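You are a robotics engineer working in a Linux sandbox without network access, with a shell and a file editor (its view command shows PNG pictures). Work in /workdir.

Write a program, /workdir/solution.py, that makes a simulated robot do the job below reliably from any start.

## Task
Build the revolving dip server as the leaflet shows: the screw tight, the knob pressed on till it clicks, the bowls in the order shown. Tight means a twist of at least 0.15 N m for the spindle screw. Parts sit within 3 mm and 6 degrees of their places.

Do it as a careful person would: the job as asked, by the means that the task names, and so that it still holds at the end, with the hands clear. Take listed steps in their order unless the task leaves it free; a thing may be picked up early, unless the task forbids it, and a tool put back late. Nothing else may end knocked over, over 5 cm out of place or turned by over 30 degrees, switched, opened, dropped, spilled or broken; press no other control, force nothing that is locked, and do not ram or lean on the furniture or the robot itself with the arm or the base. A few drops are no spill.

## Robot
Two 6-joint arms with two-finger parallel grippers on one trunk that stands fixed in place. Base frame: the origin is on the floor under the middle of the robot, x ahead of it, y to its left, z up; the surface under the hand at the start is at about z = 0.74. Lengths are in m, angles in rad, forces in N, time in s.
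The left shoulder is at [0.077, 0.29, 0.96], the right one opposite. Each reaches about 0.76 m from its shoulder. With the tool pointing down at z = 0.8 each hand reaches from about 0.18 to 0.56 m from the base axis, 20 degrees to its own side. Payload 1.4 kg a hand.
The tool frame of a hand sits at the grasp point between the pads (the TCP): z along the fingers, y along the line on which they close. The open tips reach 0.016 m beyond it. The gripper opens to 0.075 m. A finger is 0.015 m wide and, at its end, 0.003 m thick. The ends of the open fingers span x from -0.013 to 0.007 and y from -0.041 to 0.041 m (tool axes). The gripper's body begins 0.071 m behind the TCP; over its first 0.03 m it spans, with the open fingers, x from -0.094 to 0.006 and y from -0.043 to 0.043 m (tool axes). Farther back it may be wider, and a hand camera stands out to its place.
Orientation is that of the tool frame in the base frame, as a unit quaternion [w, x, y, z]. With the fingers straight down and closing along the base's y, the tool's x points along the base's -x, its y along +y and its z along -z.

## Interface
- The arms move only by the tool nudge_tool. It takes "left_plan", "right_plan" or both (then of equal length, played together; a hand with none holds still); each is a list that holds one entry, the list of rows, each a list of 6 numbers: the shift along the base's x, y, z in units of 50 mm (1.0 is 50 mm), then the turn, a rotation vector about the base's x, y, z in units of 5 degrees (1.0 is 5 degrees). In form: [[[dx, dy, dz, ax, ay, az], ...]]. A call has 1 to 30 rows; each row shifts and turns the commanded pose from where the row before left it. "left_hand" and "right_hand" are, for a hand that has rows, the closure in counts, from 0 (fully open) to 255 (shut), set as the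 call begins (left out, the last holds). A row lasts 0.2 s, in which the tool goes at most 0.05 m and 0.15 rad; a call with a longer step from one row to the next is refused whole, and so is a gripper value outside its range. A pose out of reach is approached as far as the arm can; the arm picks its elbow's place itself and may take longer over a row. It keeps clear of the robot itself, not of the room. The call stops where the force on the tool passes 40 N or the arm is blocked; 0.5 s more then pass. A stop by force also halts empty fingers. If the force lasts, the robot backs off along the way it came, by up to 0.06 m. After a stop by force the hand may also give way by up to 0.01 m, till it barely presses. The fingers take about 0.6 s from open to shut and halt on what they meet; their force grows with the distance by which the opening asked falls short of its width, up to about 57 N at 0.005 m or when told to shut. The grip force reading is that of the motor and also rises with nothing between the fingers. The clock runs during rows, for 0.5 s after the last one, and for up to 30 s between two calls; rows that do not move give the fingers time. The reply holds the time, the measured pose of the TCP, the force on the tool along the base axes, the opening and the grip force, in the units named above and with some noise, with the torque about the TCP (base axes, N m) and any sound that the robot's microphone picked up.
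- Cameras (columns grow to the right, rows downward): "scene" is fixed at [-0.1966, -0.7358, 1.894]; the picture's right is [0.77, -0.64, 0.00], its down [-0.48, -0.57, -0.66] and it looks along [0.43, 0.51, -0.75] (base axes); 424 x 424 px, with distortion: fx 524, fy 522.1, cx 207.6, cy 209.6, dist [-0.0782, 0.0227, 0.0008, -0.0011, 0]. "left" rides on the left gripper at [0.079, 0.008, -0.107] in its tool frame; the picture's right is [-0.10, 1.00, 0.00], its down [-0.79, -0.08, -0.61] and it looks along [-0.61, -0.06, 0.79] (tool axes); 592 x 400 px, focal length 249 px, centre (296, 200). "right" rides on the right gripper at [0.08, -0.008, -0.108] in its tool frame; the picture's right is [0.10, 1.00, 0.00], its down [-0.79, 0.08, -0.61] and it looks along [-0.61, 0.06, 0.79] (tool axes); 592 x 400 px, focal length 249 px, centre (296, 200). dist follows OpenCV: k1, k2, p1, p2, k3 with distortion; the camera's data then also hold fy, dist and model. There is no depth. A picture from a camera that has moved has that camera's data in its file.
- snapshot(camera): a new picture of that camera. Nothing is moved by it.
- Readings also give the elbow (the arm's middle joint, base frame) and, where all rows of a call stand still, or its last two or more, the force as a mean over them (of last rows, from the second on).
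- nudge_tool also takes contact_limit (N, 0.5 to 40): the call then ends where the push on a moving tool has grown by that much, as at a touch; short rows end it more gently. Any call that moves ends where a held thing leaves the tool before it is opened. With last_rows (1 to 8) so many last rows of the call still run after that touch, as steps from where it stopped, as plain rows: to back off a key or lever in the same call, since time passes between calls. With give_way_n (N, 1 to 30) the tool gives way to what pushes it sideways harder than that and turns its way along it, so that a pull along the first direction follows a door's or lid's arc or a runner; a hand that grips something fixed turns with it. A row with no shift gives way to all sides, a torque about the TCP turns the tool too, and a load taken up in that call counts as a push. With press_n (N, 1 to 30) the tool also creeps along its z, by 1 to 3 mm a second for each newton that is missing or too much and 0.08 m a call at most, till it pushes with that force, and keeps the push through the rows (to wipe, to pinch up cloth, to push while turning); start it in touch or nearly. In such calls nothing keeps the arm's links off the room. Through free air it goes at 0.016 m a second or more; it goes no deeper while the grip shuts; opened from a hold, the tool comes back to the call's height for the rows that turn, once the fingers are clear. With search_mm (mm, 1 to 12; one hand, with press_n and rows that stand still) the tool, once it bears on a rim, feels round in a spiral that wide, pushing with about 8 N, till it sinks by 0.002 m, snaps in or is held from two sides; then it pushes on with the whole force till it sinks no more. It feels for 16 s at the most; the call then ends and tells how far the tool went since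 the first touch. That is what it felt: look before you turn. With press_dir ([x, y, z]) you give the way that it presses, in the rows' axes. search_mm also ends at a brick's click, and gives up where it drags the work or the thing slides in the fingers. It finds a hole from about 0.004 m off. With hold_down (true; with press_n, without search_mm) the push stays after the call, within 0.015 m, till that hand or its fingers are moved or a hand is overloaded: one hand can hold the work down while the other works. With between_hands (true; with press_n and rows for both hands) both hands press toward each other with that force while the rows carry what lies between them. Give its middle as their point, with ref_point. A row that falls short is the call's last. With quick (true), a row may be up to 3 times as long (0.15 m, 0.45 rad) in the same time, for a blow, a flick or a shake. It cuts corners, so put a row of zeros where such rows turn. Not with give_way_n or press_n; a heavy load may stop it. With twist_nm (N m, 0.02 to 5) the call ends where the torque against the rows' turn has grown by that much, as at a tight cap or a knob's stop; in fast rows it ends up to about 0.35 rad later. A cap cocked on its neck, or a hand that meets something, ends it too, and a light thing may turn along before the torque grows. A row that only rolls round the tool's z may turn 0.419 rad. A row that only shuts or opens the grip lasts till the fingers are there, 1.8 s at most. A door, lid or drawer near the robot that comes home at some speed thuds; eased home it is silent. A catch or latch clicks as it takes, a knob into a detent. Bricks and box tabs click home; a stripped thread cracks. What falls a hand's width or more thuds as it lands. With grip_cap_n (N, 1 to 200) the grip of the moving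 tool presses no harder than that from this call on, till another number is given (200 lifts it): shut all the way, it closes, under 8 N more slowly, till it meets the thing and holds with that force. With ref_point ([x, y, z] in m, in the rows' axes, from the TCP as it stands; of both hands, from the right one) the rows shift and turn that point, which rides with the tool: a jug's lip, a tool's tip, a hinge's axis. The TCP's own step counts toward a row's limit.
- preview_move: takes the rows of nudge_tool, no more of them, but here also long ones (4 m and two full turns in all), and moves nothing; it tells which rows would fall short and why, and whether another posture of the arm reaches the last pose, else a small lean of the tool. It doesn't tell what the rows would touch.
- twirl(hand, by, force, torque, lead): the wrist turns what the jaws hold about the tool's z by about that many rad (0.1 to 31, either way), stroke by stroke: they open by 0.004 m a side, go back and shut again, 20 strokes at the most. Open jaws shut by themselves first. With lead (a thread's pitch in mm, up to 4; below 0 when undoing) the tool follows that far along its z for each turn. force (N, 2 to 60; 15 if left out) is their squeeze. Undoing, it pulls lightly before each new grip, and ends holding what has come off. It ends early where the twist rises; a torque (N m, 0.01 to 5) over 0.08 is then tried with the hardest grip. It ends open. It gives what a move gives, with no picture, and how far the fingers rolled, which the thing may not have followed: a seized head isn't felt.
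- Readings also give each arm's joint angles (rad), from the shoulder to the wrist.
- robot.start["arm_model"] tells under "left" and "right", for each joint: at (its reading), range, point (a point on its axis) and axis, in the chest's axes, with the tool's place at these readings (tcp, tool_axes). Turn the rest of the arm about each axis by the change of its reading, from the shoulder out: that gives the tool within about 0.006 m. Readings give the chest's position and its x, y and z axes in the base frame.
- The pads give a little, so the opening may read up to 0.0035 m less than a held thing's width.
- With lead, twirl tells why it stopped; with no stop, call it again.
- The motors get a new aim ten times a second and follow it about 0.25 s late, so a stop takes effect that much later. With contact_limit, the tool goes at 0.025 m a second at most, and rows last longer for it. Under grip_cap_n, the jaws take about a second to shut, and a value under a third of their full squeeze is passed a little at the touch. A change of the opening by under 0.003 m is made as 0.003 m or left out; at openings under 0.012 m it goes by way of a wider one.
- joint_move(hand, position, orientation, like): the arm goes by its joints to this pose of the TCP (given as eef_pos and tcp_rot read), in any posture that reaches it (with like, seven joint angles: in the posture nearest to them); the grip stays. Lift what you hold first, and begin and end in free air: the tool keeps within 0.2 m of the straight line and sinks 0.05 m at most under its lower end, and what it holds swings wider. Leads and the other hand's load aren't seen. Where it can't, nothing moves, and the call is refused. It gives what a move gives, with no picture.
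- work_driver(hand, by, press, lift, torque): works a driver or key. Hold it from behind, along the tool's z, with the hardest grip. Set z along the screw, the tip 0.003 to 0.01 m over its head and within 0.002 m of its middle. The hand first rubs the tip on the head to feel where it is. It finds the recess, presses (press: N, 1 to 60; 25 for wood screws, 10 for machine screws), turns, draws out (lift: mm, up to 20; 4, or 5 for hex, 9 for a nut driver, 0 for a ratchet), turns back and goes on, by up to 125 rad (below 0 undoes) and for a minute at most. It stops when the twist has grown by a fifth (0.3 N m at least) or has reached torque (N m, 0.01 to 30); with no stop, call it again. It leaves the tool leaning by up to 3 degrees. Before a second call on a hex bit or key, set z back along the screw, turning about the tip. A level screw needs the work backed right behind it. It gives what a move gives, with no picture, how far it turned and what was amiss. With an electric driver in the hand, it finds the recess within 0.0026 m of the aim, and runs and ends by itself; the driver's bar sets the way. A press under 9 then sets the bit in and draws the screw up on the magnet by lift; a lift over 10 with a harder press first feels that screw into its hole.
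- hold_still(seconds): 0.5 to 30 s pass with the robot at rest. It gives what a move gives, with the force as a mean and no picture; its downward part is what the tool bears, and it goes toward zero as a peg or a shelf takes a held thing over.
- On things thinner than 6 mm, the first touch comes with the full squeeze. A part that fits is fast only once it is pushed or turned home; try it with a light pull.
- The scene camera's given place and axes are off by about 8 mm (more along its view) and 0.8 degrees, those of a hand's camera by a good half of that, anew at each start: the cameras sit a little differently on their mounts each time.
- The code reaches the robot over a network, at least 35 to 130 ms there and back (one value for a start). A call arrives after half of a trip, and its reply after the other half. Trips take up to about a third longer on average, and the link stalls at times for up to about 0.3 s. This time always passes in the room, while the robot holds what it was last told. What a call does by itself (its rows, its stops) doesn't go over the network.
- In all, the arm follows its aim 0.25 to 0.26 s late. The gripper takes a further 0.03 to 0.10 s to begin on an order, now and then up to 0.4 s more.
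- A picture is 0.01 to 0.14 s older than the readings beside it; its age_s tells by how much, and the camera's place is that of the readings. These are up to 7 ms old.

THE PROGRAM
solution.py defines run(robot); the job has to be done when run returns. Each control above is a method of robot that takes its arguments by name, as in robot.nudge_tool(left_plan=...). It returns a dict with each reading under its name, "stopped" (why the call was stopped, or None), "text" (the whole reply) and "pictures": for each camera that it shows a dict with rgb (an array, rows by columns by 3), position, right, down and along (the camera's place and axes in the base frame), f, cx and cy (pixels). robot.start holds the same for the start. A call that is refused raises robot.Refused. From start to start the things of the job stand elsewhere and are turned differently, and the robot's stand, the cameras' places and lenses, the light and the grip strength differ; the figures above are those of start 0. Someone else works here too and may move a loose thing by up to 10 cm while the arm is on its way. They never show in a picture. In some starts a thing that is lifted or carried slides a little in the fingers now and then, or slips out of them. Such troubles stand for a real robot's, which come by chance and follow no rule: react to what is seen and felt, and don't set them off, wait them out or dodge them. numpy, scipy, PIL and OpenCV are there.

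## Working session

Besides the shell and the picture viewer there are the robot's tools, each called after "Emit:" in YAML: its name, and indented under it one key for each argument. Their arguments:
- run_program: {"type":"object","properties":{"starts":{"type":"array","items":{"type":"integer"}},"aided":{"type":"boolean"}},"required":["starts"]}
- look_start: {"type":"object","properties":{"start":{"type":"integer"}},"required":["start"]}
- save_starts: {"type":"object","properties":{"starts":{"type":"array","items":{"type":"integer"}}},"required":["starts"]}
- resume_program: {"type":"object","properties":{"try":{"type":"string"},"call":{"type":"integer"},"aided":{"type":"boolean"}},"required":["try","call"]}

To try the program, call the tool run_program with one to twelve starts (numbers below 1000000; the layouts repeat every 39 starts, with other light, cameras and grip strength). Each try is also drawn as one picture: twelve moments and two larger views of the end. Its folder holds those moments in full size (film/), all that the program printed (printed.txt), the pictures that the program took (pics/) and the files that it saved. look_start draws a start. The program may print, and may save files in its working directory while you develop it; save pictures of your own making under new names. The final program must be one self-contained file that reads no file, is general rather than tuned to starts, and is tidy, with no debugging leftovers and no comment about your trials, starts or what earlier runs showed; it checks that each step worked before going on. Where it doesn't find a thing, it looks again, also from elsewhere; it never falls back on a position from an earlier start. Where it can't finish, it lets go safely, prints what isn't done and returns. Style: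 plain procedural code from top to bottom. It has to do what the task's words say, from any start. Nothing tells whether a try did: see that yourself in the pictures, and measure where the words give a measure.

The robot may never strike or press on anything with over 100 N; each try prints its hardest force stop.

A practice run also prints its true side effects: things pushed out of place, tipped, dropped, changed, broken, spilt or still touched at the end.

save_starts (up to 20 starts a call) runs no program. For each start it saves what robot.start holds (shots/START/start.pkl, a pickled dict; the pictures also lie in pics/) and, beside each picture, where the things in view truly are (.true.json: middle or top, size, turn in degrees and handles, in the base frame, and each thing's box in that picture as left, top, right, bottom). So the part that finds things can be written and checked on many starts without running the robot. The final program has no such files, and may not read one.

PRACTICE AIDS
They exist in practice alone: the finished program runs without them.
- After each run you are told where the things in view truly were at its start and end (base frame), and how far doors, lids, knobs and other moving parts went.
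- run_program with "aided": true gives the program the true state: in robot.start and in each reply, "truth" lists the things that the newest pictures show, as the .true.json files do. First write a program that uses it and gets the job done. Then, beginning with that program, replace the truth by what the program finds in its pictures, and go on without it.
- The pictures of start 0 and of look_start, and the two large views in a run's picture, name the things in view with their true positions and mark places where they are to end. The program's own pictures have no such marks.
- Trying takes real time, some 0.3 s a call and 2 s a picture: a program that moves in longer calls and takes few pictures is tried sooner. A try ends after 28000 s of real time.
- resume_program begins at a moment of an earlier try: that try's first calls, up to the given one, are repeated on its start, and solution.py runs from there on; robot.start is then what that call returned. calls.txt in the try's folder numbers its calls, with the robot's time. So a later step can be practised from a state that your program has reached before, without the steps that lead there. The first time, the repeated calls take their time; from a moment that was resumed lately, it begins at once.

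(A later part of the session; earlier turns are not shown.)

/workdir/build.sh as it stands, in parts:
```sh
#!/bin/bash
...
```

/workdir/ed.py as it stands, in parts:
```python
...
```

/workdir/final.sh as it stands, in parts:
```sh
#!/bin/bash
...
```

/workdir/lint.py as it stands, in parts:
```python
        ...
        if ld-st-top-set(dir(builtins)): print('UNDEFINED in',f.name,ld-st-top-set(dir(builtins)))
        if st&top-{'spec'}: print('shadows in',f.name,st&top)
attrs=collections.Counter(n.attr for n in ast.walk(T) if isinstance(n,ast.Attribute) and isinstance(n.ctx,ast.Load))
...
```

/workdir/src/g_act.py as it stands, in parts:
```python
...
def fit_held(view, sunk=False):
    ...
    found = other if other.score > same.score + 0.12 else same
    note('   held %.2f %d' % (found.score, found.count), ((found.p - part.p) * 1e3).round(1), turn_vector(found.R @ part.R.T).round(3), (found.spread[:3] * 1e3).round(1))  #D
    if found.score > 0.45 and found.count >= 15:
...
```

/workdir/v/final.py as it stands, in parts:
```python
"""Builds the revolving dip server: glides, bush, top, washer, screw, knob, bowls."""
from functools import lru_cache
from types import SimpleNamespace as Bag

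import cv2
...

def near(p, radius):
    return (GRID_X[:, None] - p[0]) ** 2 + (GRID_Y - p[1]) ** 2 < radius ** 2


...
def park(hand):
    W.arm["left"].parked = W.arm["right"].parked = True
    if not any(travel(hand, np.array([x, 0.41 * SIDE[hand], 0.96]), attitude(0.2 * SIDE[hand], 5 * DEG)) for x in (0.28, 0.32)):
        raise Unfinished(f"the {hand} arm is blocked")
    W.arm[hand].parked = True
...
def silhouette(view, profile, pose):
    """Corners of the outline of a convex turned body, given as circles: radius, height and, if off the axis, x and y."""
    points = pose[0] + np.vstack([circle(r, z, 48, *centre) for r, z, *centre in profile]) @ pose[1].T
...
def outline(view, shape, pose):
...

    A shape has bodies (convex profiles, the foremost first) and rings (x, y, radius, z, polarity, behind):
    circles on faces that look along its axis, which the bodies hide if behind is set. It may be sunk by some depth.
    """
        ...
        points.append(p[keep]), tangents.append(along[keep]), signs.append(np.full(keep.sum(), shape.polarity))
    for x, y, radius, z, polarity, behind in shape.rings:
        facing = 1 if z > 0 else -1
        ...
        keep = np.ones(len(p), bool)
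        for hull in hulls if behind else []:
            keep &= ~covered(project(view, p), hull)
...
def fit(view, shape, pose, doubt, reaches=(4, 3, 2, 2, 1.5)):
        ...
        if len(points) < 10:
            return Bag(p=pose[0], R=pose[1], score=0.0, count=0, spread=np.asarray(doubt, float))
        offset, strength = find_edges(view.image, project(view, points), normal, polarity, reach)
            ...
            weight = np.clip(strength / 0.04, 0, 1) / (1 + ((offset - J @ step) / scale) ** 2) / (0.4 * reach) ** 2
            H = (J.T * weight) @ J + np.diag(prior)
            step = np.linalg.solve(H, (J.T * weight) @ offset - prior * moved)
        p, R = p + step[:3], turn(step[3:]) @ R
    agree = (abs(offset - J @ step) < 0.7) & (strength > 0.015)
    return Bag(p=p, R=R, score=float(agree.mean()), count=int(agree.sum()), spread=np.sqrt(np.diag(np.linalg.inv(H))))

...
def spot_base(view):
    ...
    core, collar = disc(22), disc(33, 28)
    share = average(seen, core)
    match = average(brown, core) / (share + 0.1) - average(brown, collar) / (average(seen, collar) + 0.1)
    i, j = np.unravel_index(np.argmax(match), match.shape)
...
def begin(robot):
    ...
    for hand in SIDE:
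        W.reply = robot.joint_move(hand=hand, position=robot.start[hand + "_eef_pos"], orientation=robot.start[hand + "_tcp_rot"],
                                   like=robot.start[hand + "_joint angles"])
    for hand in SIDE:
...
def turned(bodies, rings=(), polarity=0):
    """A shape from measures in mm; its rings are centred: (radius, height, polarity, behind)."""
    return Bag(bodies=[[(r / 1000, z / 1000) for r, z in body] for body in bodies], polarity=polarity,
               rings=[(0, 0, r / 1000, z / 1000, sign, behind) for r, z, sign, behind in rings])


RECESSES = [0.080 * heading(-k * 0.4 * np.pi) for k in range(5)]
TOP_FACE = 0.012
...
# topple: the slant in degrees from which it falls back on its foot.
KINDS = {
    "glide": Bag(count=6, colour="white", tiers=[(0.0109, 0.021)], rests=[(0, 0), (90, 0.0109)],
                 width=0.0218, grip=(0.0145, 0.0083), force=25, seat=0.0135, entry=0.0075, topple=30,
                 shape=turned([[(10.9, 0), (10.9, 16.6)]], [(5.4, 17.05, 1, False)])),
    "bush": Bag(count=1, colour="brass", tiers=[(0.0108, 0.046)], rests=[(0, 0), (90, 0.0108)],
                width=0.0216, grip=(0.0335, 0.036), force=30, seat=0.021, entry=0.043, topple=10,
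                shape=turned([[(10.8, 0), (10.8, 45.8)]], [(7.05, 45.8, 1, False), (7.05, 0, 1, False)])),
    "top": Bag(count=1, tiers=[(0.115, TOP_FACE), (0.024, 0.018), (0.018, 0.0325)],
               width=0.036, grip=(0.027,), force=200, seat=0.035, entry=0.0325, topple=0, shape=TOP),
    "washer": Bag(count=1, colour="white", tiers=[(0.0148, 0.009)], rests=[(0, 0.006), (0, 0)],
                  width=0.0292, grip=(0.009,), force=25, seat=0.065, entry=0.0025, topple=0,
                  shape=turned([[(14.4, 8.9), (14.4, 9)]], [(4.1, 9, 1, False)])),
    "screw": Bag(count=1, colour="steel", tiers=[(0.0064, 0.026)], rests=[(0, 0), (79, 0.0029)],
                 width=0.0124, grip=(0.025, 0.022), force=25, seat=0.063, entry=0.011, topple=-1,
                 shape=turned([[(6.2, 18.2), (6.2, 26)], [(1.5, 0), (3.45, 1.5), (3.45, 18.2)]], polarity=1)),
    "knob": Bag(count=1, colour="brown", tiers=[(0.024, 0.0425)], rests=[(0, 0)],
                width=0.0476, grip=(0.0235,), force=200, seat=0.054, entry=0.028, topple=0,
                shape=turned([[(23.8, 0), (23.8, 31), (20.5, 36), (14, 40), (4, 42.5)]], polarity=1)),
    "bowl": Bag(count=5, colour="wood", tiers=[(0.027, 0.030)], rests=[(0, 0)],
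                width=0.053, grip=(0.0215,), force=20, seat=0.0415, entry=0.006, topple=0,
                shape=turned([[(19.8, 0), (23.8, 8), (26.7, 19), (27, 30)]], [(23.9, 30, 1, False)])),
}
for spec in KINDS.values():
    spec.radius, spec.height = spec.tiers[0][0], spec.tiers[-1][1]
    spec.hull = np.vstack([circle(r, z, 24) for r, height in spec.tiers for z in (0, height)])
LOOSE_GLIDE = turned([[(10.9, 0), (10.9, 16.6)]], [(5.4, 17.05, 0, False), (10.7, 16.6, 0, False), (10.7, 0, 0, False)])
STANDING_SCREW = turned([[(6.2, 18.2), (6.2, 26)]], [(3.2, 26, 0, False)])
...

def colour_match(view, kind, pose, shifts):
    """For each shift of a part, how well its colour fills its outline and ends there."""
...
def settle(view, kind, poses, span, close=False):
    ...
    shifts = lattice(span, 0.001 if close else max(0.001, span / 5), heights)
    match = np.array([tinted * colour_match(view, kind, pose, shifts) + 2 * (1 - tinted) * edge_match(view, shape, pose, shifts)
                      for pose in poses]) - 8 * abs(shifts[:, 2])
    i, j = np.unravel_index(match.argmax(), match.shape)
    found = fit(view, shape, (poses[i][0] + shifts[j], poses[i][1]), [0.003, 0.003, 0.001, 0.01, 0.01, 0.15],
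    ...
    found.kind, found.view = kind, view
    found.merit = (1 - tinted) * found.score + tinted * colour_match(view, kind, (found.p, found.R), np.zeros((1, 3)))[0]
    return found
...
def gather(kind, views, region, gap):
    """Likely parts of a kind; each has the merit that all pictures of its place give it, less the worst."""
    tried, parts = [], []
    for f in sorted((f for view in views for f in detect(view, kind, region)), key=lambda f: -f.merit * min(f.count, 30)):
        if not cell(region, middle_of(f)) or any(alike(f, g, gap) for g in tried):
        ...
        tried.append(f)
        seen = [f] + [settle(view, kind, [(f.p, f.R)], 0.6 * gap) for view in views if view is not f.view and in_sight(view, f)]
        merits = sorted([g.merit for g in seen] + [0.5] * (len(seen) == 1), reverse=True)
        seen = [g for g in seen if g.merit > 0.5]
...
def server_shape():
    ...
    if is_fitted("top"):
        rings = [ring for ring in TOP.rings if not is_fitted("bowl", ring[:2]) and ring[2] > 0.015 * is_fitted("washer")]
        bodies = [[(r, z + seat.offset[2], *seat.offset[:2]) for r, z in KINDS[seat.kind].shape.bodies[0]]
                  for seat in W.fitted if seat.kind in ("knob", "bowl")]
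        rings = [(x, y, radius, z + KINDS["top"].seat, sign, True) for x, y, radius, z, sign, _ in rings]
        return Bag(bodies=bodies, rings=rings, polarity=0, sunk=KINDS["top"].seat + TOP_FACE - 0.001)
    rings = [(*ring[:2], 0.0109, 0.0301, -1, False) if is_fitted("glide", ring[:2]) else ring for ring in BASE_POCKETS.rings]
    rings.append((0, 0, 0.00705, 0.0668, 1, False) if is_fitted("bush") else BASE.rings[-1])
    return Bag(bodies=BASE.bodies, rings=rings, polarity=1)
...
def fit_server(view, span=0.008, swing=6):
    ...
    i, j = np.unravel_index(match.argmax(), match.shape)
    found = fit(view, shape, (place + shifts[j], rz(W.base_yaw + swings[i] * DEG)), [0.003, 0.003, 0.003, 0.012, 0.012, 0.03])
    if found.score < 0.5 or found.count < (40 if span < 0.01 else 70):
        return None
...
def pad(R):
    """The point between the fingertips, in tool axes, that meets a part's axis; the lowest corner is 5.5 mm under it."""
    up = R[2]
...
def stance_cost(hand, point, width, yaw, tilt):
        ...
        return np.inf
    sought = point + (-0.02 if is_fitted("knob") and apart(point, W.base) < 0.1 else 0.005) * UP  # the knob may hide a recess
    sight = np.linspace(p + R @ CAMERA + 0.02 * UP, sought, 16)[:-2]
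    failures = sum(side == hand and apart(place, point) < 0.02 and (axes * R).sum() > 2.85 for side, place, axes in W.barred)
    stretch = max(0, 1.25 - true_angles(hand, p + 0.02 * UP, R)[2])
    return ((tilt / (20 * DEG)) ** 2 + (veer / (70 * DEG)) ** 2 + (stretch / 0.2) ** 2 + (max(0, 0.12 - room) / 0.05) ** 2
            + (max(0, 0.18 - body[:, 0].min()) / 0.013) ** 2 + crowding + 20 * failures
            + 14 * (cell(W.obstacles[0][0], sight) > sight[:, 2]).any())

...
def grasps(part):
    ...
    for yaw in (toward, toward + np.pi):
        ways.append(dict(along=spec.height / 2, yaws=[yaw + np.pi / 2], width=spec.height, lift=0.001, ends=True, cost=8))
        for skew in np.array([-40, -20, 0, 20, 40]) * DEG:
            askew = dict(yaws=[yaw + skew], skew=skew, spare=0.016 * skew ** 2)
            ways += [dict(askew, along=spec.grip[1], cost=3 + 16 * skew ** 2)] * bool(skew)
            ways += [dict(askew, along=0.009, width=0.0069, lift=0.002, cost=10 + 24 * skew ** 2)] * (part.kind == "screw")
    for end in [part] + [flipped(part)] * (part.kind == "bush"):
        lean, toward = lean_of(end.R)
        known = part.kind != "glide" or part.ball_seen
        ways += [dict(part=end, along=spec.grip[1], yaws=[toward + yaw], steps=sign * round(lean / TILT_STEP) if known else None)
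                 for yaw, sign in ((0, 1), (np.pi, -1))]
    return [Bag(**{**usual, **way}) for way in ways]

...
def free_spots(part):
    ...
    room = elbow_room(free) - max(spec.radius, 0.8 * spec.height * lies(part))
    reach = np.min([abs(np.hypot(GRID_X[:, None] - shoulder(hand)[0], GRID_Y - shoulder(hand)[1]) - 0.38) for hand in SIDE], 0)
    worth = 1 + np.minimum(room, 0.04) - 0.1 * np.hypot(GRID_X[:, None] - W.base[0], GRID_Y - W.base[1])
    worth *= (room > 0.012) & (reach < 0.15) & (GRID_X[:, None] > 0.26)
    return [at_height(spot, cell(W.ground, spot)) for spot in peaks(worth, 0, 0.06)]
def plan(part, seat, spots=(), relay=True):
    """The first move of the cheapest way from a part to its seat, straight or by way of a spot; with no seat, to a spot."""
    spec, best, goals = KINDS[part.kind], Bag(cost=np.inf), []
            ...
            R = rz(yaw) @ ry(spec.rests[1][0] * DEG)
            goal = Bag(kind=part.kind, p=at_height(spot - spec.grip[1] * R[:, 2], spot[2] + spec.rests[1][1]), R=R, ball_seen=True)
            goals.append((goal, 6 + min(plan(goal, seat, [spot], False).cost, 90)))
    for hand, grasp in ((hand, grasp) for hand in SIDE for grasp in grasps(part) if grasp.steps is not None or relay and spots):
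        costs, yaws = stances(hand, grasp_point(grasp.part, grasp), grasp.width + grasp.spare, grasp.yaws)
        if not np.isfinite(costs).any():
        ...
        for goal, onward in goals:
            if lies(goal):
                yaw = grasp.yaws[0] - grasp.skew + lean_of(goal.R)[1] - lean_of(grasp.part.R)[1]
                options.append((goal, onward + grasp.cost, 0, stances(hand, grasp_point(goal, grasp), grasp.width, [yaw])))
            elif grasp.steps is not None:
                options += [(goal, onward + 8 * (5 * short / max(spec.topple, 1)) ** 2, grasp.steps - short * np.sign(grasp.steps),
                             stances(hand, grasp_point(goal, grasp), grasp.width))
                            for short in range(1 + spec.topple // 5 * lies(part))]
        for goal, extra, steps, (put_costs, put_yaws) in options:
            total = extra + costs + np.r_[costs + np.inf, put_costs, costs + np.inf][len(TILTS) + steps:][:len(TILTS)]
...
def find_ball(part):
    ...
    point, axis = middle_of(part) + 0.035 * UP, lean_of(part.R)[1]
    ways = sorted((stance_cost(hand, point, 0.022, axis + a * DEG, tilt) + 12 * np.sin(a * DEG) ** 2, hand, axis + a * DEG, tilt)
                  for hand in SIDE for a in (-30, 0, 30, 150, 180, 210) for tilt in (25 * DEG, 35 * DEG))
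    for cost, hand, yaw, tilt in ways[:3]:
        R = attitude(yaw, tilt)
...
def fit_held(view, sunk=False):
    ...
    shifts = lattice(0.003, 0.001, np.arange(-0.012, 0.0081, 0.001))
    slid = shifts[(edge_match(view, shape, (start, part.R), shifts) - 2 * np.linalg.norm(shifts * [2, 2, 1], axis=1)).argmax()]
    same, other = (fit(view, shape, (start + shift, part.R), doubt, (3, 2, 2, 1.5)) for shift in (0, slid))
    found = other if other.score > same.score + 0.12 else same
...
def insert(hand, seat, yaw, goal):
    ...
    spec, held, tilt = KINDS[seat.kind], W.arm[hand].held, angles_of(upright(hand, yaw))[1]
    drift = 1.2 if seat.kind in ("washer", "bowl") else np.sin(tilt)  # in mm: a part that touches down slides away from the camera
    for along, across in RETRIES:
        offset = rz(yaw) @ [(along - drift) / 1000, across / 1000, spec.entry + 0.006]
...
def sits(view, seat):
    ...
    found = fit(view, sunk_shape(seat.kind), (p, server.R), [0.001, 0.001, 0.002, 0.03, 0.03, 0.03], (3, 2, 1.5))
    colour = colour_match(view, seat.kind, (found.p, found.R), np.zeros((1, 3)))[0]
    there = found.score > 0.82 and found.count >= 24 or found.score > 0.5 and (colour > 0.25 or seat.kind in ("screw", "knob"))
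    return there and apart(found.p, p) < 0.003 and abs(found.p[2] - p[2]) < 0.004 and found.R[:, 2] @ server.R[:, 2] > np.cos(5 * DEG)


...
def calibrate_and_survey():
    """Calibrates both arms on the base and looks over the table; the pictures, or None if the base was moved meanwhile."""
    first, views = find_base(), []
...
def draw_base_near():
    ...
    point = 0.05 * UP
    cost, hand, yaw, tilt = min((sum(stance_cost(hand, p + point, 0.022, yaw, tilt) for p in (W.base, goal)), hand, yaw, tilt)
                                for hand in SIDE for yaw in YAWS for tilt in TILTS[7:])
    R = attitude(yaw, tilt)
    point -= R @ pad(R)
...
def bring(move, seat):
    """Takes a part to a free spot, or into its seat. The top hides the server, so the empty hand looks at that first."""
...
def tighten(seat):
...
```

```bash
cd /workdir && cp -r src src_bak_c10b && cat > ed1.py <<'EOF'
from ed import *
sub('b_move','''    if not any(travel(hand, np.array([x, 0.41 * SIDE[hand], 0.96]), attitude(0.2 * SIDE[hand], 5 * DEG)) for x in (0.28, 0.32)):
''','''    R = attitude(0.2 * SIDE[hand], 5 * DEG)
    if not any(travel(hand, np.array([x, 0.41 * SIDE[hand], 0.96]), R) for x in (0.28, 0.32)):
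''')
sub('c_see','"""Corners of the outline of a convex turned body, given as circles: radius, height and, if off the axis, x and y."""','"""Corners of the outline of a convex turned body, given as circles: radius, height and maybe x and y."""')
sub('c_see','''(x, y, radius, z, polarity, behind):
    circles on faces that look along its axis, which the bodies hide if behind is set. It may be sunk by some depth.''','''(x, y, radius, z, polarity, rear):
    circles on faces that look along its axis, which the bodies hide if rear is set. It may be sunk by some depth.''')
sub('c_see','polarity, behind in shape.rings','polarity, rear in shape.rings')
sub('c_see','hulls if behind else []','hulls if rear else []')
sub('c_see',', count=0, spread=np.asarray(doubt, float))',', count=0)')
sub('c_see','''            H = (J.T * weight) @ J + np.diag(prior)
            step = np.linalg.solve(H, (J.T * weight) @ offset - prior * moved)''','''            step = np.linalg.solve((J.T * weight) @ J + np.diag(prior), (J.T * weight) @ offset - prior * moved)''')
sub('c_see',', spread=np.sqrt(np.diag(np.linalg.inv(H))))',')')
sub('f_plan',', (found.spread[:3] * 1e3).round(1))  #D',')  #D')
sub('g_act',', (found.spread[:3] * 1e3).round(1))  #D',')  #D')
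sub('d_cal','''    share = average(seen, core)
    match = average(brown, core) / (share + 0.1) - average(brown, collar) / (average(seen, collar) + 0.1)''','''    match = average(brown, core) / (average(seen, core) + 0.1) - average(brown, collar) / (average(seen, collar) + 0.1)''')
sub('d_cal','''        W.reply = robot.joint_move(hand=hand, position=robot.start[hand + "_eef_pos"], orientation=robot.start[hand + "_tcp_rot"],
                                   like=robot.start[hand + "_joint angles"])''','''        W.reply = robot.joint_move(hand=hand, position=robot.start[hand + "_eef_pos"],
                                   orientation=robot.start[hand + "_tcp_rot"], like=robot.start[hand + "_joint angles"])''')
sub('e_find','(radius, height, polarity, behind)','(radius, height, polarity, rear)')
sub('e_find','sign, behind) for r, z, sign, behind in rings','sign, rear) for r, z, sign, rear in rings')
sub('e_find','''for spec in KINDS.values():
    spec.radius, spec.height = spec.tiers[0][0], spec.tiers[-1][1]
    spec.hull = np.vstack([circle(r, z, 24) for r, height in spec.tiers for z in (0, height)])
''','')
sub('e_find','''RECESSES = [0.080''','''def part_kind(tiers, **more):
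    hull = np.vstack([circle(r, z, 24) for r, height in tiers for z in (0, height)])
    return Bag(tiers=tiers, radius=tiers[0][0], height=tiers[-1][1], hull=hull, **more)


RECESSES = [0.080''')
between('e_find','KINDS = {','LOOSE_GLIDE','''KINDS = {
    "glide": part_kind(count=6, colour="white", tiers=[(0.0109, 0.021)], rests=[(0, 0), (90, 0.0109)],
                       width=0.0218, grip=(0.0145, 0.0083), force=25, seat=0.0135, entry=0.0075, topple=30,
                       shape=turned([[(10.9, 0), (10.9, 16.6)]], [(5.4, 17.05, 1, False)])),
    "bush": part_kind(count=1, colour="brass", tiers=[(0.0108, 0.046)], rests=[(0, 0), (90, 0.0108)],
                      width=0.0216, grip=(0.0335, 0.036), force=30, seat=0.021, entry=0.043, topple=10,
                      shape=turned([[(10.8, 0), (10.8, 45.8)]], [(7.05, 45.8, 1, False), (7.05, 0, 1, False)])),
    "top": part_kind(count=1, tiers=[(0.115, TOP_FACE), (0.024, 0.018), (0.018, 0.0325)],
                     width=0.036, grip=(0.027,), force=200, seat=0.035, entry=0.0325, topple=0, shape=TOP),
    "washer": part_kind(count=1, colour="white", tiers=[(0.0148, 0.009)], rests=[(0, 0.006), (0, 0)],
                        width=0.0292, grip=(0.009,), force=25, seat=0.065, entry=0.0025, topple=0,
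                        shape=turned([[(14.4, 8.9), (14.4, 9)]], [(4.1, 9, 1, False)])),
    "screw": part_kind(count=1, colour="steel", tiers=[(0.0064, 0.026)], rests=[(0, 0), (79, 0.0029)],
                       width=0.0124, grip=(0.025, 0.022), force=25, seat=0.063, entry=0.011, topple=-1,
                       shape=turned([[(6.2, 18.2), (6.2, 26)], [(1.5, 0), (3.45, 1.5), (3.45, 18.2)]], polarity=1)),
    "knob": part_kind(count=1, colour="brown", tiers=[(0.024, 0.0425)], rests=[(0, 0)],
                      width=0.0476, grip=(0.0235,), force=200, seat=0.054, entry=0.028, topple=0,
                      shape=turned([[(23.8, 0), (23.8, 31), (20.5, 36), (14, 40), (4, 42.5)]], polarity=1)),
    "bowl": part_kind(count=5, colour="wood", tiers=[(0.027, 0.030)], rests=[(0, 0)],
                      width=0.053, grip=(0.0215,), force=20, seat=0.0415, entry=0.006, topple=0,
                      shape=turned([[(19.8, 0), (23.8, 8), (26.7, 19), (27, 30)]], [(23.9, 30, 1, False)])),
}
''')
sub('e_find','def colour_match(view, kind, pose, shifts):','def colour_match(view, kind, pose, shifts=np.zeros((1, 3))):')
sub('e_find','''    match = np.array([tinted * colour_match(view, kind, pose, shifts) + 2 * (1 - tinted) * edge_match(view, shape, pose, shifts)
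                      for pose in poses]) - 8 * abs(shifts[:, 2])''','''    match = np.array([tinted * colour_match(view, kind, pose, shifts)
                      + 2 * (1 - tinted) * edge_match(view, shape, pose, shifts) for pose in poses]) - 8 * abs(shifts[:, 2])'''.replace(' for pose in poses]) - 8 * abs(shifts[:, 2])',' for pose in poses])\n    match -= 8 * abs(shifts[:, 2])'))
sub('e_find','colour_match(view, kind, (found.p, found.R), np.zeros((1, 3)))[0]','colour_match(view, kind, (found.p, found.R))[0]')
sub('g_act','colour_match(view, seat.kind, (found.p, found.R), np.zeros((1, 3)))[0]','colour_match(view, seat.kind, (found.p, found.R))[0]')
sub('e_find','''    tried, parts = [], []
    for f in sorted((f for view in views for f in detect(view, kind, region)), key=lambda f: -f.merit * min(f.count, 30)):''','''    fits, tried, parts = [f for view in views for f in detect(view, kind, region)], [], []
    for f in sorted(fits, key=lambda f: -f.merit * min(f.count, 30)):''')
sub('e_find','''        seen = [f] + [settle(view, kind, [(f.p, f.R)], 0.6 * gap) for view in views if view is not f.view and in_sight(view, f)]
''','''        others = [view for view in views if view is not f.view and in_sight(view, f)]
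        seen = [f] + [settle(view, kind, [(f.p, f.R)], 0.6 * gap) for view in others]
''')
sub('e_find','''    parts = []
    for part in sorted(found, key=lambda part: 0.12 * sum(apart(p, middle_of(part)) < 0.02 for p in W.empty) - part.merit):''','''    found.sort(key=lambda part: 0.12 * sum(apart(p, middle_of(part)) < 0.02 for p in W.empty) - part.merit)
    parts = []
    for part in found:''')
sub('f_plan','''        rings = [ring for ring in TOP.rings if not is_fitted("bowl", ring[:2]) and ring[2] > 0.015 * is_fitted("washer")]
''','''        rings = [ring for ring in TOP.rings
                 if not is_fitted("bowl", ring[:2]) and ring[2] > 0.015 * is_fitted("washer")]
''')
sub('f_plan','''if is_fitted("glide", ring[:2]) else ring for ring in BASE_POCKETS.rings]''','''if is_fitted("glide", ring[:2]) else ring
             for ring in BASE_POCKETS.rings]''')
sub('f_plan','''    found = fit(view, shape, (place + shifts[j], rz(W.base_yaw + swings[i] * DEG)), [0.003, 0.003, 0.003, 0.012, 0.012, 0.03])
''','''    start = place + shifts[j], rz(W.base_yaw + swings[i] * DEG)
    found = fit(view, shape, start, [0.003, 0.003, 0.003, 0.012, 0.012, 0.03])
''')
sub('f_plan','''"""The point between the fingertips, in tool axes, that meets a part's axis; the lowest corner is 5.5 mm under it."""''','''"""The point between the fingertips, in tool axes, that meets a part's axis, 5.5 mm over their lowest corner."""''')
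sub('f_plan','''    sought = point + (-0.02 if is_fitted("knob") and apart(point, W.base) < 0.1 else 0.005) * UP  # the knob may hide a recess
    sight = np.linspace(p + R @ CAMERA + 0.02 * UP, sought, 16)[:-2]
    failures = sum(side == hand and apart(place, point) < 0.02 and (axes * R).sum() > 2.85 for side, place, axes in W.barred)
''','''    over_recess = is_fitted("knob") and apart(point, W.base) < 0.1
    sight = np.linspace(p + R @ CAMERA + 0.02 * UP, point + (-0.02 if over_recess else 0.005) * UP, 16)[:-2]
    failures = sum(side == hand and apart(place, point) < 0.02 and (axes * R).sum() > 2.85
                   for side, place, axes in W.barred)
''')
sub('f_plan','''    return ((tilt / (20 * DEG)) ** 2 + (veer / (70 * DEG)) ** 2 + (stretch / 0.2) ** 2 + (max(0, 0.12 - room) / 0.05) ** 2
            + (max(0, 0.18 - body[:, 0].min()) / 0.013) ** 2 + crowding + 20 * failures
            + 14 * (cell(W.obstacles[0][0], sight) > sight[:, 2]).any())''','''    return ((tilt / (20 * DEG)) ** 2 + (veer / (70 * DEG)) ** 2 + (stretch / 0.2) ** 2
            + (max(0, 0.12 - room) / 0.05) ** 2 + (max(0, 0.18 - body[:, 0].min()) / 0.013) ** 2
            + crowding + 20 * failures + 14 * (cell(W.obstacles[0][0], sight) > sight[:, 2]).any())''')
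sub('f_plan','''yaws=[yaw + np.pi / 2], width=spec.height, lift=0.001, ends=True, cost=8))''','''yaws=[yaw + np.pi / 2], width=spec.height, lift=0.001,
                         ends=True, cost=8))''')
sub('f_plan','''            ways += [dict(askew, along=spec.grip[1], cost=3 + 16 * skew ** 2)] * bool(skew)
            ways += [dict(askew, along=0.009, width=0.0069, lift=0.002, cost=10 + 24 * skew ** 2)] * (part.kind == "screw")
''','''            if skew:
                ways.append(dict(askew, along=spec.grip[1], cost=3 + 16 * skew ** 2))
            if part.kind == "screw":
                ways.append(dict(askew, along=0.009, width=0.0069, lift=0.002, cost=10 + 24 * skew ** 2))
''')
sub('f_plan','''        known = part.kind != "glide" or part.ball_seen
        ways += [dict(part=end, along=spec.grip[1], yaws=[toward + yaw], steps=sign * round(lean / TILT_STEP) if known else None)
                 for yaw, sign in ((0, 1), (np.pi, -1))]
''','''        for yaw, sign in ((0, 1), (np.pi, -1)):
            steps = sign * round(lean / TILT_STEP) if part.kind != "glide" or part.ball_seen else None
            ways.append(dict(part=end, along=spec.grip[1], yaws=[toward + yaw], steps=steps))
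''')
sub('b_move','''def near(p, radius):
    return (GRID_X[:, None] - p[0]) ** 2 + (GRID_Y - p[1]) ** 2 < radius ** 2
''','''def distances(p):
    return np.hypot(GRID_X[:, None] - p[0], GRID_Y - p[1])


def near(p, radius):
    return (GRID_X[:, None] - p[0]) ** 2 + (GRID_Y - p[1]) ** 2 < radius ** 2
''')
sub('f_plan','''    reach = np.min([abs(np.hypot(GRID_X[:, None] - shoulder(hand)[0], GRID_Y - shoulder(hand)[1]) - 0.38) for hand in SIDE], 0)
    worth = 1 + np.minimum(room, 0.04) - 0.1 * np.hypot(GRID_X[:, None] - W.base[0], GRID_Y - W.base[1])
''','''    reach = np.min([abs(distances(shoulder(hand)) - 0.38) for hand in SIDE], 0)
    worth = 1 + np.minimum(room, 0.04) - 0.1 * distances(W.base)
''')
sub('f_plan','''"""The first move of the cheapest way from a part to its seat, straight or by way of a spot; with no seat, to a spot."""''','''"""The first move of the cheapest way to a part's seat, straight or by way of a spot; with no seat, to a spot."""''')
sub('f_plan','''            goal = Bag(kind=part.kind, p=at_height(spot - spec.grip[1] * R[:, 2], spot[2] + spec.rests[1][1]), R=R, ball_seen=True)
''','''            p = at_height(spot - spec.grip[1] * R[:, 2], spot[2] + spec.rests[1][1])
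            goal = Bag(kind=part.kind, p=p, R=R, ball_seen=True)
''')
sub('f_plan','''    for hand, grasp in ((hand, grasp) for hand in SIDE for grasp in grasps(part) if grasp.steps is not None or relay and spots):
''','''    usable = [grasp for grasp in grasps(part) if grasp.steps is not None or relay and spots]
    for hand, grasp in product(SIDE, usable):
''')
sub('a_arm','from functools import lru_cache\n','from functools import lru_cache\nfrom itertools import product\n')
sub('f_plan','''            if lies(goal):
                yaw = grasp.yaws[0] - grasp.skew + lean_of(goal.R)[1] - lean_of(grasp.part.R)[1]
                options.append((goal, onward + grasp.cost, 0, stances(hand, grasp_point(goal, grasp), grasp.width, [yaw])))
            elif grasp.steps is not None:
                options += [(goal, onward + 8 * (5 * short / max(spec.topple, 1)) ** 2, grasp.steps - short * np.sign(grasp.steps),
                             stances(hand, grasp_point(goal, grasp), grasp.width))
                            for short in range(1 + spec.topple // 5 * lies(part))]
''','''            point = grasp_point(goal, grasp)
            if lies(goal):
                yaw = grasp.yaws[0] - grasp.skew + lean_of(goal.R)[1] - lean_of(grasp.part.R)[1]
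                options.append((goal, onward + grasp.cost, 0, stances(hand, point, grasp.width, [yaw])))
            elif grasp.steps is not None:
                for short in range(1 + spec.topple // 5 * lies(part)):
                    risk, steps = 8 * (5 * short / max(spec.topple, 1)) ** 2, grasp.steps - short * np.sign(grasp.steps)
                    options.append((goal, onward + risk, steps, stances(hand, point, grasp.width)))
''')
sub('g_act','''    ways = sorted((stance_cost(hand, point, 0.022, axis + a * DEG, tilt) + 12 * np.sin(a * DEG) ** 2, hand, axis + a * DEG, tilt)
                  for hand in SIDE for a in (-30, 0, 30, 150, 180, 210) for tilt in (25 * DEG, 35 * DEG))
''','''    yaws = axis + np.array([-30, 0, 30, 150, 180, 210]) * DEG
    ways = sorted((stance_cost(hand, point, 0.022, yaw, tilt) + 12 * np.sin(yaw - axis) ** 2, hand, yaw, tilt)
                  for hand, yaw, tilt in product(SIDE, yaws, (25 * DEG, 35 * DEG)))
''')
sub('g_act','''    slid = shifts[(edge_match(view, shape, (start, part.R), shifts) - 2 * np.linalg.norm(shifts * [2, 2, 1], axis=1)).argmax()]
''','''    match = edge_match(view, shape, (start, part.R), shifts) - 2 * np.linalg.norm(shifts * [2, 2, 1], axis=1)
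    slid = shifts[match.argmax()]
''')
sub('g_act','''    drift = 1.2 if seat.kind in ("washer", "bowl") else np.sin(tilt)  # in mm: a part that touches down slides away from the camera
''','''    # a part that touches down slides away from the camera, by so many mm
    drift = 1.2 if seat.kind in ("washer", "bowl") else np.sin(tilt)
''')
sub('g_act','''    there = found.score > 0.82 and found.count >= 24 or found.score > 0.5 and (colour > 0.25 or seat.kind in ("screw", "knob"))
    return there and apart(found.p, p) < 0.003 and abs(found.p[2] - p[2]) < 0.004 and found.R[:, 2] @ server.R[:, 2] > np.cos(5 * DEG)
''','''    sharp = found.score > 0.82 and found.count >= 24
    there = sharp or found.score > 0.5 and (colour > 0.25 or seat.kind in ("screw", "knob"))
    straight = found.R[:, 2] @ server.R[:, 2] > np.cos(5 * DEG)
    return there and straight and apart(found.p, p) < 0.003 and abs(found.p[2] - p[2]) < 0.004
''')
sub('h_job','"""Calibrates both arms on the base and looks over the table; the pictures, or None if the base was moved meanwhile."""','"""Calibrates both arms on the base and looks over the table; the pictures, or None if the base has moved."""')
sub('h_job','''    cost, hand, yaw, tilt = min((sum(stance_cost(hand, p + point, 0.022, yaw, tilt) for p in (W.base, goal)), hand, yaw, tilt)
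                                for hand in SIDE for yaw in YAWS for tilt in TILTS[7:])
''','''    ways = [(sum(stance_cost(hand, p + point, 0.022, yaw, tilt) for p in (W.base, goal)), hand, yaw, tilt)
            for hand, yaw, tilt in product(SIDE, YAWS, TILTS[7:])]
    cost, hand, yaw, tilt = min(ways)
''')
sub('h_job','"""Takes a part to a free spot, or into its seat. The top hides the server, so the empty hand looks at that first."""','"""Takes a part to a free spot or into its seat. The top hides the server, so the empty hand looks there first."""')
sub('h_job','''"""Turns the screw down with the fingers till it holds against their twist twice running; False if it isn't there."""''','''"""Turns the screw down with the fingers till it holds against their twist twice running; False if it is gone."""''')
sub('h_job','''    for sweep, tilt in ((s * DEG, t * DEG) for s in (90, 75, 60, 45, 30) for t in (14, 20, 26, 32)):''','''    for sweep, tilt in product(np.radians([90, 75, 60, 45, 30]), np.radians([14, 20, 26, 32])):''')
sub('h_job','''        firm = turns > 4.2
        if descend(hand, *screw_pose(hand, height, sweep, tilt), 0.0105) and shut_jaws(hand, spec.width, 200 if firm else 28):
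            start = wrap(angles_of(tool_pose(hand)[1])[0] - bearing(hand, W.base))
            follow(hand, [screw_pose(hand, height, veer, tilt) for veer in np.arange(sweep, -sweep - 0.01, -7 * DEG)[1:]],
                   **({"twist_nm": 0.27 if turns < 7 else 0.19} if firm else {}))
''','''        force, limit = (28, {}) if turns <= 4.2 else (200, {"twist_nm": 0.27 if turns < 7 else 0.19})
        poses = [screw_pose(hand, height, veer, tilt) for veer in np.arange(sweep, -sweep - 0.01, -7 * DEG)]
        if descend(hand, *poses[0], 0.0105) and shut_jaws(hand, spec.width, force):
            start = wrap(angles_of(tool_pose(hand)[1])[0] - bearing(hand, W.base))
            follow(hand, poses[1:], **limit)
''')
EOF
python3 ed1.py; sed -i "s/if st&top-{'spec'}: print('shadows in',f.name,st&top)/if st\&{n.name for n in T.body if isinstance(n,ast.FunctionDef)}: print('shadows in',f.name,st\&top)/" lint.py; ./final.sh v/final.py; awk 'length>120' v/final.py; ./build.sh xf; python3 tb.py '027_start80' '025_start36' ; timeout 300 python3 det2.py 030_start53
```

```text
unused top []
attrs never read []
1995 lines; over 130: [] over 120: 0
025_start36 ['r 7 y30 t35', 'r 2 y30 t20', 'r 13 y45 t50', 'r 12 y45 t45', 'r 25 y15 t25 STAGE']
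027_start80 ['r 4 y15 t25', 'r 1 y45 t10', 'r 5 y45 t30', 'r 5 y30 t30', 'r 9 y60 t30']
030_start53 16 ['glide 0.75 e10', 'glide 0.69 e10', 'glide 0.64 e9', 'glide 0.62 e9', 'glide 0.59 e11', 'glide 0.58 e8'] old [np.float64(0.58), np.float64(0.59), np.float64(0.62)] spare ['glide 0.57', 'screw 0.55', 'glide 0.54']
```

```bash
cd /workdir && cat > tn.py <<'EOF'
from off import *
for r in sorted(os.path.basename(r) for a in sys.argv[1:] for r in glob.glob('runs/'+a)):
    D=load(r)
    if not D['check']: continue
    state(D,0); n0=D['check'][0][0]; D['models']={h:W.arm[h].model for h in SIDE}
    V=[getview(D,d) for d in D['views'] if 'look_about' in d['tag'] and d['n']<=n0 and d['hand']=='left'][-9:]
    px=[];wm=[]
    for v in V:
        t=tones(v)
        for p in W.loose:
            if p.kind=='glide' and not lies(p) and in_sight(v,p):
                uv=project(v,p.p+circle(.008,.0166,12)); px.append(np.c_[sample(np.dstack(t[:3]).astype(np.float32),uv),sample(v.rgb,uv),sample(t[4].astype(np.float32),uv)]); wm.append(coloured(v,'white',uv).mean())
    px=np.vstack(px); q=lambda a:np.percentile(a,[10,50,90]).round(3)
    print(r[1:],'tint',W.arm['left'].tint.round(3),'pink',q(px[:,0]),'warm',q(px[:,1]),'rgb',np.median(px[:,3:6],0),'table %.2f'%px[:,6].mean(),'white %.2f'%np.mean(wm),'min merit %.2f'%min(p.merit for p in W.loose if p.kind=='glide'),flush=True)
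EOF
python3 tn.py '030*' '029*' '027*' '026*'
```

```text
26_start15 tint [-0.093  0.055] pink [0.051 0.06  0.066] warm [-0.015 -0.002  0.014] rgb [233. 228. 209.] table 0.00 white 0.99 min merit 0.81
26_start19 tint [-0.053  0.037] pink [0.041 0.05  0.057] warm [-0.02  -0.001  0.017] rgb [253. 244. 235.] table 0.02 white 0.98 min merit 0.81
26_start23 tint [-0.067  0.042] pink [0.05  0.057 0.062] warm [-0.008  0.001  0.013] rgb [201.  193.5 183.5] table 0.00 white 1.00 min merit 0.85
26_start38 tint [-0.073  0.01 ] pink [0.059 0.071 0.073] warm [-0.011 -0.009  0.005] rgb [255. 255. 254.] table 0.00 white 1.00 min merit 0.78
26_start9 tint [-0.1    0.024] pink [0.058 0.068 0.09 ] warm [-0.016 -0.     0.01 ] rgb [251. 253. 238.] table 0.00 white 0.99 min merit 0.77
27_start78 tint [-0.07   0.007] pink [0.054 0.061 0.067] warm [-0.005  0.005  0.018] rgb [246. 244. 239.] table 0.02 white 0.98 min merit 0.82
27_start80 tint [-0.073  0.044] pink [0.052 0.057 0.06 ] warm [-0.017  0.002  0.009] rgb [236. 230. 216.] table 0.00 white 1.00 min merit 0.85
27_start82 tint [-0.049  0.032] pink [0.044 0.056 0.059] warm [0.002 0.007 0.013] rgb [202.  193.5 187. ] table 0.00 white 0.96 min merit 0.75
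27_start83 tint [-0.075  0.026] pink [0.051 0.058 0.066] warm [-0.027 -0.02  -0.002] rgb [234. 237. 232.] table 0.00 white 1.00 min merit 0.82
27_start84 tint [-0.08   0.027] pink [0.056 0.062 0.074] warm [-0.019 -0.004  0.01 ] rgb [238. 238. 228.] table 0.00 white 1.00 min merit 0.83
29_start47 tint [-0.072  0.062] pink [0.046 0.052 0.058] warm [-0.019 -0.009  0.007] rgb [250.5 242.  225. ] table 0.00 white 1.00 min merit 0.84
29_start49 tint [-0.085  0.039] pink [0.061 0.078 0.083] warm [-0.037 -0.033 -0.015] rgb [255. 255. 253.] table 0.00 white 1.00 min merit 0.80
29_start51 tint [-0.082  0.008] pink [0.057 0.061 0.064] warm [0.005 0.009 0.013] rgb [231. 233. 223.] table 0.00 white 1.00 min merit 0.89
29_start53 tint [-0.042  0.119] pink [0.016 0.035 0.051] warm [0.02  0.051 0.084] rgb [240. 201. 169.] table 0.08 white 0.60 min merit 0.54
29_start55 tint [-0.065 -0.014] pink [0.053 0.058 0.062] warm [0.002 0.006 0.014] rgb [243. 247. 247.] table 0.00 white 1.00 min merit 0.87
29_start57 tint [-0.078  0.083] pink [0.05  0.056 0.061] warm [-0.028 -0.009  0.007] rgb [234. 222. 202.] table 0.00 white 1.00 min merit 0.78
29_start59 tint [-0.077  0.057] pink [0.048 0.057 0.062] warm [-0.031 -0.001  0.012] rgb [247.  237.5 220. ] table 0.00 white 1.00 min merit 0.79
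30_start53 tint [-0.032  0.118] pink [0.006 0.025 0.039] warm [0.018 0.047 0.067] rgb [244. 205. 173.] table 0.03 white 0.42 min merit 0.58
30_start64 tint [-0.052 -0.033] pink [0.05  0.056 0.059] warm [0.013 0.017 0.032] rgb [208. 211. 215.] table 0.00 white 1.00 min merit 0.84
30_start67 tint [-0.098  0.079] pink [0.056 0.065 0.074] warm [-0.053 -0.038 -0.003] rgb [239.5 237.5 221. ] table 0.00 white 1.00 min merit 0.84
30_start68 tint [-0.065  0.054] pink [0.044 0.054 0.06 ] warm [-0.013 -0.001  0.017] rgb [226. 216. 203.] table 0.00 white 1.00 min merit 0.86
30_start70 tint [-0.073  0.008] pink [0.05  0.059 0.069] warm [-0.008 -0.002  0.01 ] rgb [235. 238. 233.] table 0.00 white 1.00 min merit 0.84
30_start72 tint [-0.079  0.016] pink [0.062 0.075 0.078] warm [-0.015 -0.013  0.   ] rgb [255. 255. 253.] table 0.00 white 1.00 min merit 0.84
30_start73 tint [-0.092  0.018] pink [0.057 0.065 0.087] warm [-0.019 -0.014  0.003] rgb [243. 249. 241.] table 0.00 white 1.00 min merit 0.80
```

```bash
cd /workdir && cat > tn2.py <<'EOF'
from off import *
def new_tint(views):
    pixels = []
    for view in views:
        pink, warm, light = hues(view)
        pixels.append(np.dstack([pink, warm])[(light > 4.5) & (view.hidden == 0)])
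    pixels = np.vstack(pixels)
    counts, pinks, warms = np.histogram2d(*pixels.T, (np.arange(-0.18, 0.02, 0.005), np.arange(-0.2, 0.55, 0.01)))
    counts = cv2.GaussianBlur(counts, (0, 0), 2)
    both = counts[:, :-20] * counts[:, 20:]
    i, j = np.unravel_index(both.argmax(), both.shape)
    b2=both.copy(); b2[:,max(0,j-8):j+9]=0
    t=np.median(pixels[(abs(pixels - [pinks[i], warms[j]]) < [0.05, 0.08]).all(1)], 0)
    tab=np.median(pixels[(abs(pixels - t - [0,.2]) < [0.05, 0.1]).all(1)], 0)
    return t, b2.max()/both.max(), tab-t
for r in sorted(os.path.basename(r) for a in sys.argv[1:] for r in glob.glob('runs/'+a)):
    try: D=load(r)
    except Exception: continue
    if not D['check'] or 'xr' in r: continue
    state(D,0); n0=D['check'][0][0]; D['models']={h:W.arm[h].model for h in SIDE}; out=[]
    for h in SIDE:
        V=[getview(D,d) for d in D['views'] if 'look_about' in d['tag'] and d['n']<=n0 and d['hand']==h][-9:]
        if not V: continue
        t,second,tab=new_tint(V); out.append('%s d%s 2nd %.2f tab %s'%(t.round(3),((t-W.arm[h].tint)*1e3).round(),second,tab.round(2)))
    print(r[1:],' | '.join(out),flush=True)
EOF
(python3 tn2.py '024*' '025*' '026*' > v/t1.txt &);  python3 tn2.py '027*' '029*' '030*'; cat v/t1.txt
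```

```text
27_start78 [-0.07   0.007] d[-0. -0.] 2nd 0.00 tab [0.01 0.21] | [-0.081 -0.034] d[-1. -2.] 2nd 0.00 tab [-0.    0.21]
27_start80 [-0.073  0.044] d[0. 0.] 2nd 0.00 tab [0.   0.22] | [-0.071  0.065] d[1. 1.] 2nd 0.00 tab [-0.01  0.22]
27_start82 [-0.049  0.033] d[0. 0.] 2nd 0.00 tab [0.01 0.22] | [-0.051  0.033] d[1. 0.] 2nd 0.01 tab [-0.01  0.21]
27_start83 [-0.075  0.026] d[-0. -0.] 2nd 0.01 tab [0.  0.2] | [-0.065  0.045] d[0. 0.] 2nd 0.00 tab [-0.01  0.18]
27_start84 [-0.081  0.027] d[-0. -0.] 2nd 0.00 tab [0.   0.21] | [-0.061  0.048] d[0. 0.] 2nd 0.00 tab [-0.    0.21]
29_start47 [-0.072  0.062] d[0. 0.] 2nd 0.00 tab [0.   0.21] | [-0.068  0.046] d[0. 0.] 2nd 0.00 tab [-0.01  0.21]
29_start49 [-0.085  0.039] d[-0. -0.] 2nd 0.01 tab [-0.01  0.2 ] | [-0.079  0.057] d[-0.  2.] 2nd 0.01 tab [-0.01  0.2 ]
29_start51 [-0.083  0.008] d[-1. -1.] 2nd 0.00 tab [0.01 0.22] | [-0.088  0.012] d[-1. -1.] 2nd 0.00 tab [0.   0.22]
29_start53 [-0.052  0.184] d[-10.  65.] 2nd 0.00 tab [-0.    0.22] | [-0.083  0.085] d[1. 1.] 2nd 0.00 tab [-0.01  0.22]
29_start55 [-0.066 -0.014] d[-0. -0.] 2nd 0.00 tab [0.01 0.21] | [-0.063  0.012] d[-0. -1.] 2nd 0.00 tab [-0.    0.21]
29_start57 [-0.077  0.083] d[1. 1.] 2nd 0.01 tab [-0.    0.21] | [-0.073  0.093] d[0. 2.] 2nd 0.01 tab [-0.02  0.21]
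29_start59 [-0.077  0.058] d[0. 0.] 2nd 0.01 tab [0.   0.21] | [-0.081  0.043] d[-0. -0.] 2nd 0.01 tab [-0.01  0.21]
30_start53 [-0.052  0.184] d[-21.  66.] 2nd 0.00 tab [-0.    0.22] | [-0.083  0.085] d[1. 1.] 2nd 0.00 tab [-0.01  0.22]
30_start64 [-0.052 -0.033] d[-0. -0.] 2nd 0.01 tab [0.01 0.22] | [-0.047  0.011] d[1. 1.] 2nd 0.00 tab [0.01 0.22]
30_start67 [-0.1    0.078] d[-2. -1.] 2nd 0.01 tab [-0.    0.19] | [-0.087  0.034] d[-1. -2.] 2nd 0.03 tab [-0.01  0.16]
30_start68 [-0.065  0.054] d[0. 0.] 2nd 0.00 tab [0.   0.22] | [-0.056  0.048] d[0. 0.] 2nd 0.00 tab [-0.    0.22]
30_start70 [-0.073  0.007] d[-0. -0.] 2nd 0.00 tab [0.   0.21] | [-0.079  0.03 ] d[-0. -0.] 2nd 0.00 tab [-0.    0.21]
30_start72 [-0.079  0.016] d[-0. -0.] 2nd 0.00 tab [0.   0.21] | [-0.078  0.033] d[-0. -1.] 2nd 0.00 tab [-0.01  0.2 ]
30_start73 [-0.095  0.016] d[-3. -2.] 2nd 0.01 tab [0.  0.2] | [-0.076  0.023] d[-1. -1.] 2nd 0.00 tab [-0.    0.21]
24_start13 [-0.06   0.057] d[1. 0.] 2nd 0.00 tab [0.   0.22] | [-0.057  0.026] d[ 0. -0.] 2nd 0.00 tab [-0.01  0.21]
24_start24 [-0.073  0.035] d[ 0. -0.] 2nd 0.00 tab [0.   0.21] | [-0.08   0.058] d[0. 0.] 2nd 0.00 tab [-0.01  0.22]
24_start30 [-0.062  0.015] d[ 0. -0.] 2nd 0.00 tab [0.   0.21] | [-0.062  0.013] d[ 2. -3.] 2nd 0.00 tab [-0.01  0.19]
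24_start35 [-0.057  0.034] d[1. 0.] 2nd 0.01 tab [0.  0.2] | [-0.046  0.023] d[0. 0.] 2nd 0.00 tab [-0.01  0.2 ]
25_start1 [-0.064  0.081] d[0. 0.] 2nd 0.00 tab [-0.   0.2] | [-0.06   0.102] d[1. 1.] 2nd 0.01 tab [-0.01  0.19]
25_start11 [-0.079  0.061] d[0. 0.] 2nd 0.01 tab [0.   0.22] | [-0.08   0.053] d[0. 1.] 2nd 0.00 tab [-0.    0.22]
25_start26 [-0.074  0.043] d[0. 0.] 2nd 0.01 tab [0.   0.21] | [-0.079  0.037] d[-0. -0.] 2nd 0.00 tab [-0.01  0.2 ]
25_start36 [-0.076  0.029] d[-0. -0.] 2nd 0.01 tab [0.01 0.22] | [-0.067  0.026] d[-0. -0.] 2nd 0.00 tab [0.   0.22]
25_start7 [-0.082  0.039] d[ 0. -0.] 2nd 0.00 tab [0.   0.22] | [-0.086  0.03 ] d[-0. -0.] 2nd 0.00 tab [-0.    0.22]
26_start15 [-0.094  0.054] d[-1. -1.] 2nd 0.00 tab [0.   0.22] | [-0.091  0.03 ] d[-1. -2.] 2nd 0.01 tab [-0.01  0.22]
26_start19 [-0.053  0.037] d[0. 0.] 2nd 0.00 tab [0.01 0.21] | [-0.025  0.012] d[ 7. -2.] 2nd 0.00 tab [-0.    0.21]
26_start23 [-0.067  0.042] d[0. 0.] 2nd 0.00 tab [0.   0.21] | [-0.06  0.06] d[1. 0.] 2nd 0.01 tab [-0.01  0.2 ]
26_start38 [-0.072  0.007] d[ 1. -3.] 2nd 0.05 tab [-0.    0.19] | [-0.068 -0.026] d[  3. -19.] 2nd 0.05 tab [-0.01  0.19]
26_start9 [-0.101  0.024] d[-1. -1.] 2nd 0.00 tab [0.01 0.22] | [-0.094 -0.071] d[-0. -7.] 2nd 0.00 tab [-0.    0.21]
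```

```bash
cd /workdir && cat > ed1.py <<'EOF'
from ed import *
between('e_find','def learn_tint','def tones','''def learn_tint(hand, views):
    """Takes the boards' colour in this hand's camera as the measure for all other colours.

    Under any light they and the table make the commonest pair of hues whose warmth differs by 0.2.
    """
    pixels = []
    for view in views:
        pink, warm, light = hues(view)
        pixels.append(np.dstack([pink, warm])[(light > 4.2) & (view.hidden == 0)])
    pixels = np.vstack(pixels)
    counts, pinks, warms = np.histogram2d(*pixels.T, (np.arange(-0.2, 0.06, 0.005), np.arange(-0.3, 0.6, 0.01)))
    counts = cv2.GaussianBlur(counts, (0, 0), 2)
    pairs = counts[:, :-20] * counts[:, 20:]
    i, j = np.unravel_index(pairs.argmax(), pairs.shape)
    W.arm[hand].tint = np.median(pixels[(abs(pixels - [pinks[i], warms[j]]) < [0.05, 0.08]).all(1)], 0)


''')
EOF
python3 ed1.py; ./build.sh xf; du -sh shots runs; df -h . | tail -1
```

```text
111M	shots
4.2G	runs
/dev/vda        252G  5.8G   76G   8% /
```

Emit:
save_starts:
  starts: [1000,1001,1002,1003,1004,1005,1006,1007,1008,1009,1010,1011,1012,1013,1014,1015,1016,1017,1018,1019]

```text
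shots/1000: start.pkl, pics/000_scene.true.json, pics/000_right.true.json, pics/000_left.true.json
shots/1001: start.pkl, pics/000_scene.true.json, pics/000_right.true.json, pics/000_left.true.json
shots/1002: start.pkl, pics/000_scene.true.json, pics/000_right.true.json, pics/000_left.true.json
shots/1003: start.pkl, pics/000_scene.true.json, pics/000_right.true.json, pics/000_left.true.json
shots/1004: start.pkl, pics/000_scene.true.json, pics/000_right.true.json, pics/000_left.true.json
shots/1005: start.pkl, pics/000_scene.true.json, pics/000_right.true.json, pics/000_left.true.json
shots/1006: start.pkl, pics/000_scene.true.json, pics/000_right.true.json, pics/000_left.true.json
shots/1007: start.pkl, pics/000_scene.true.json, pics/000_right.true.json, pics/000_left.true.json
shots/1008: start.pkl, pics/000_scene.true.json, pics/000_right.true.json, pics/000_left.true.json
shots/1009: start.pkl, pics/000_scene.true.json, pics/000_right.true.json, pics/000_left.true.json
shots/1010: start.pkl, pics/000_scene.true.json, pics/000_right.true.json, pics/000_left.true.json
shots/1011: start.pkl, pics/000_scene.true.json, pics/000_right.true.json, pics/000_left.true.json
shots/1012: start.pkl, pics/000_scene.true.json, pics/000_right.true.json, pics/000_left.true.json
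shots/1013: start.pkl, pics/000_scene.true.json, pics/000_right.true.json, pics/000_left.true.json
shots/1014: start.pkl, pics/000_scene.true.json, pics/000_right.true.json, pics/000_left.true.json
shots/1015: start.pkl, pics/000_scene.true.json, pics/000_right.true.json, pics/000_left.true.json
shots/1016: start.pkl, pics/000_scene.true.json, pics/000_right.true.json, pics/000_left.true.json
shots/1017: start.pkl, pics/000_scene.true.json, pics/000_right.true.json, pics/000_left.true.json
shots/1018: start.pkl, pics/000_scene.true.json, pics/000_right.true.json, pics/000_left.true.json
shots/1019: start.pkl, pics/000_scene.true.json, pics/000_right.true.json, pics/000_left.true.json
```

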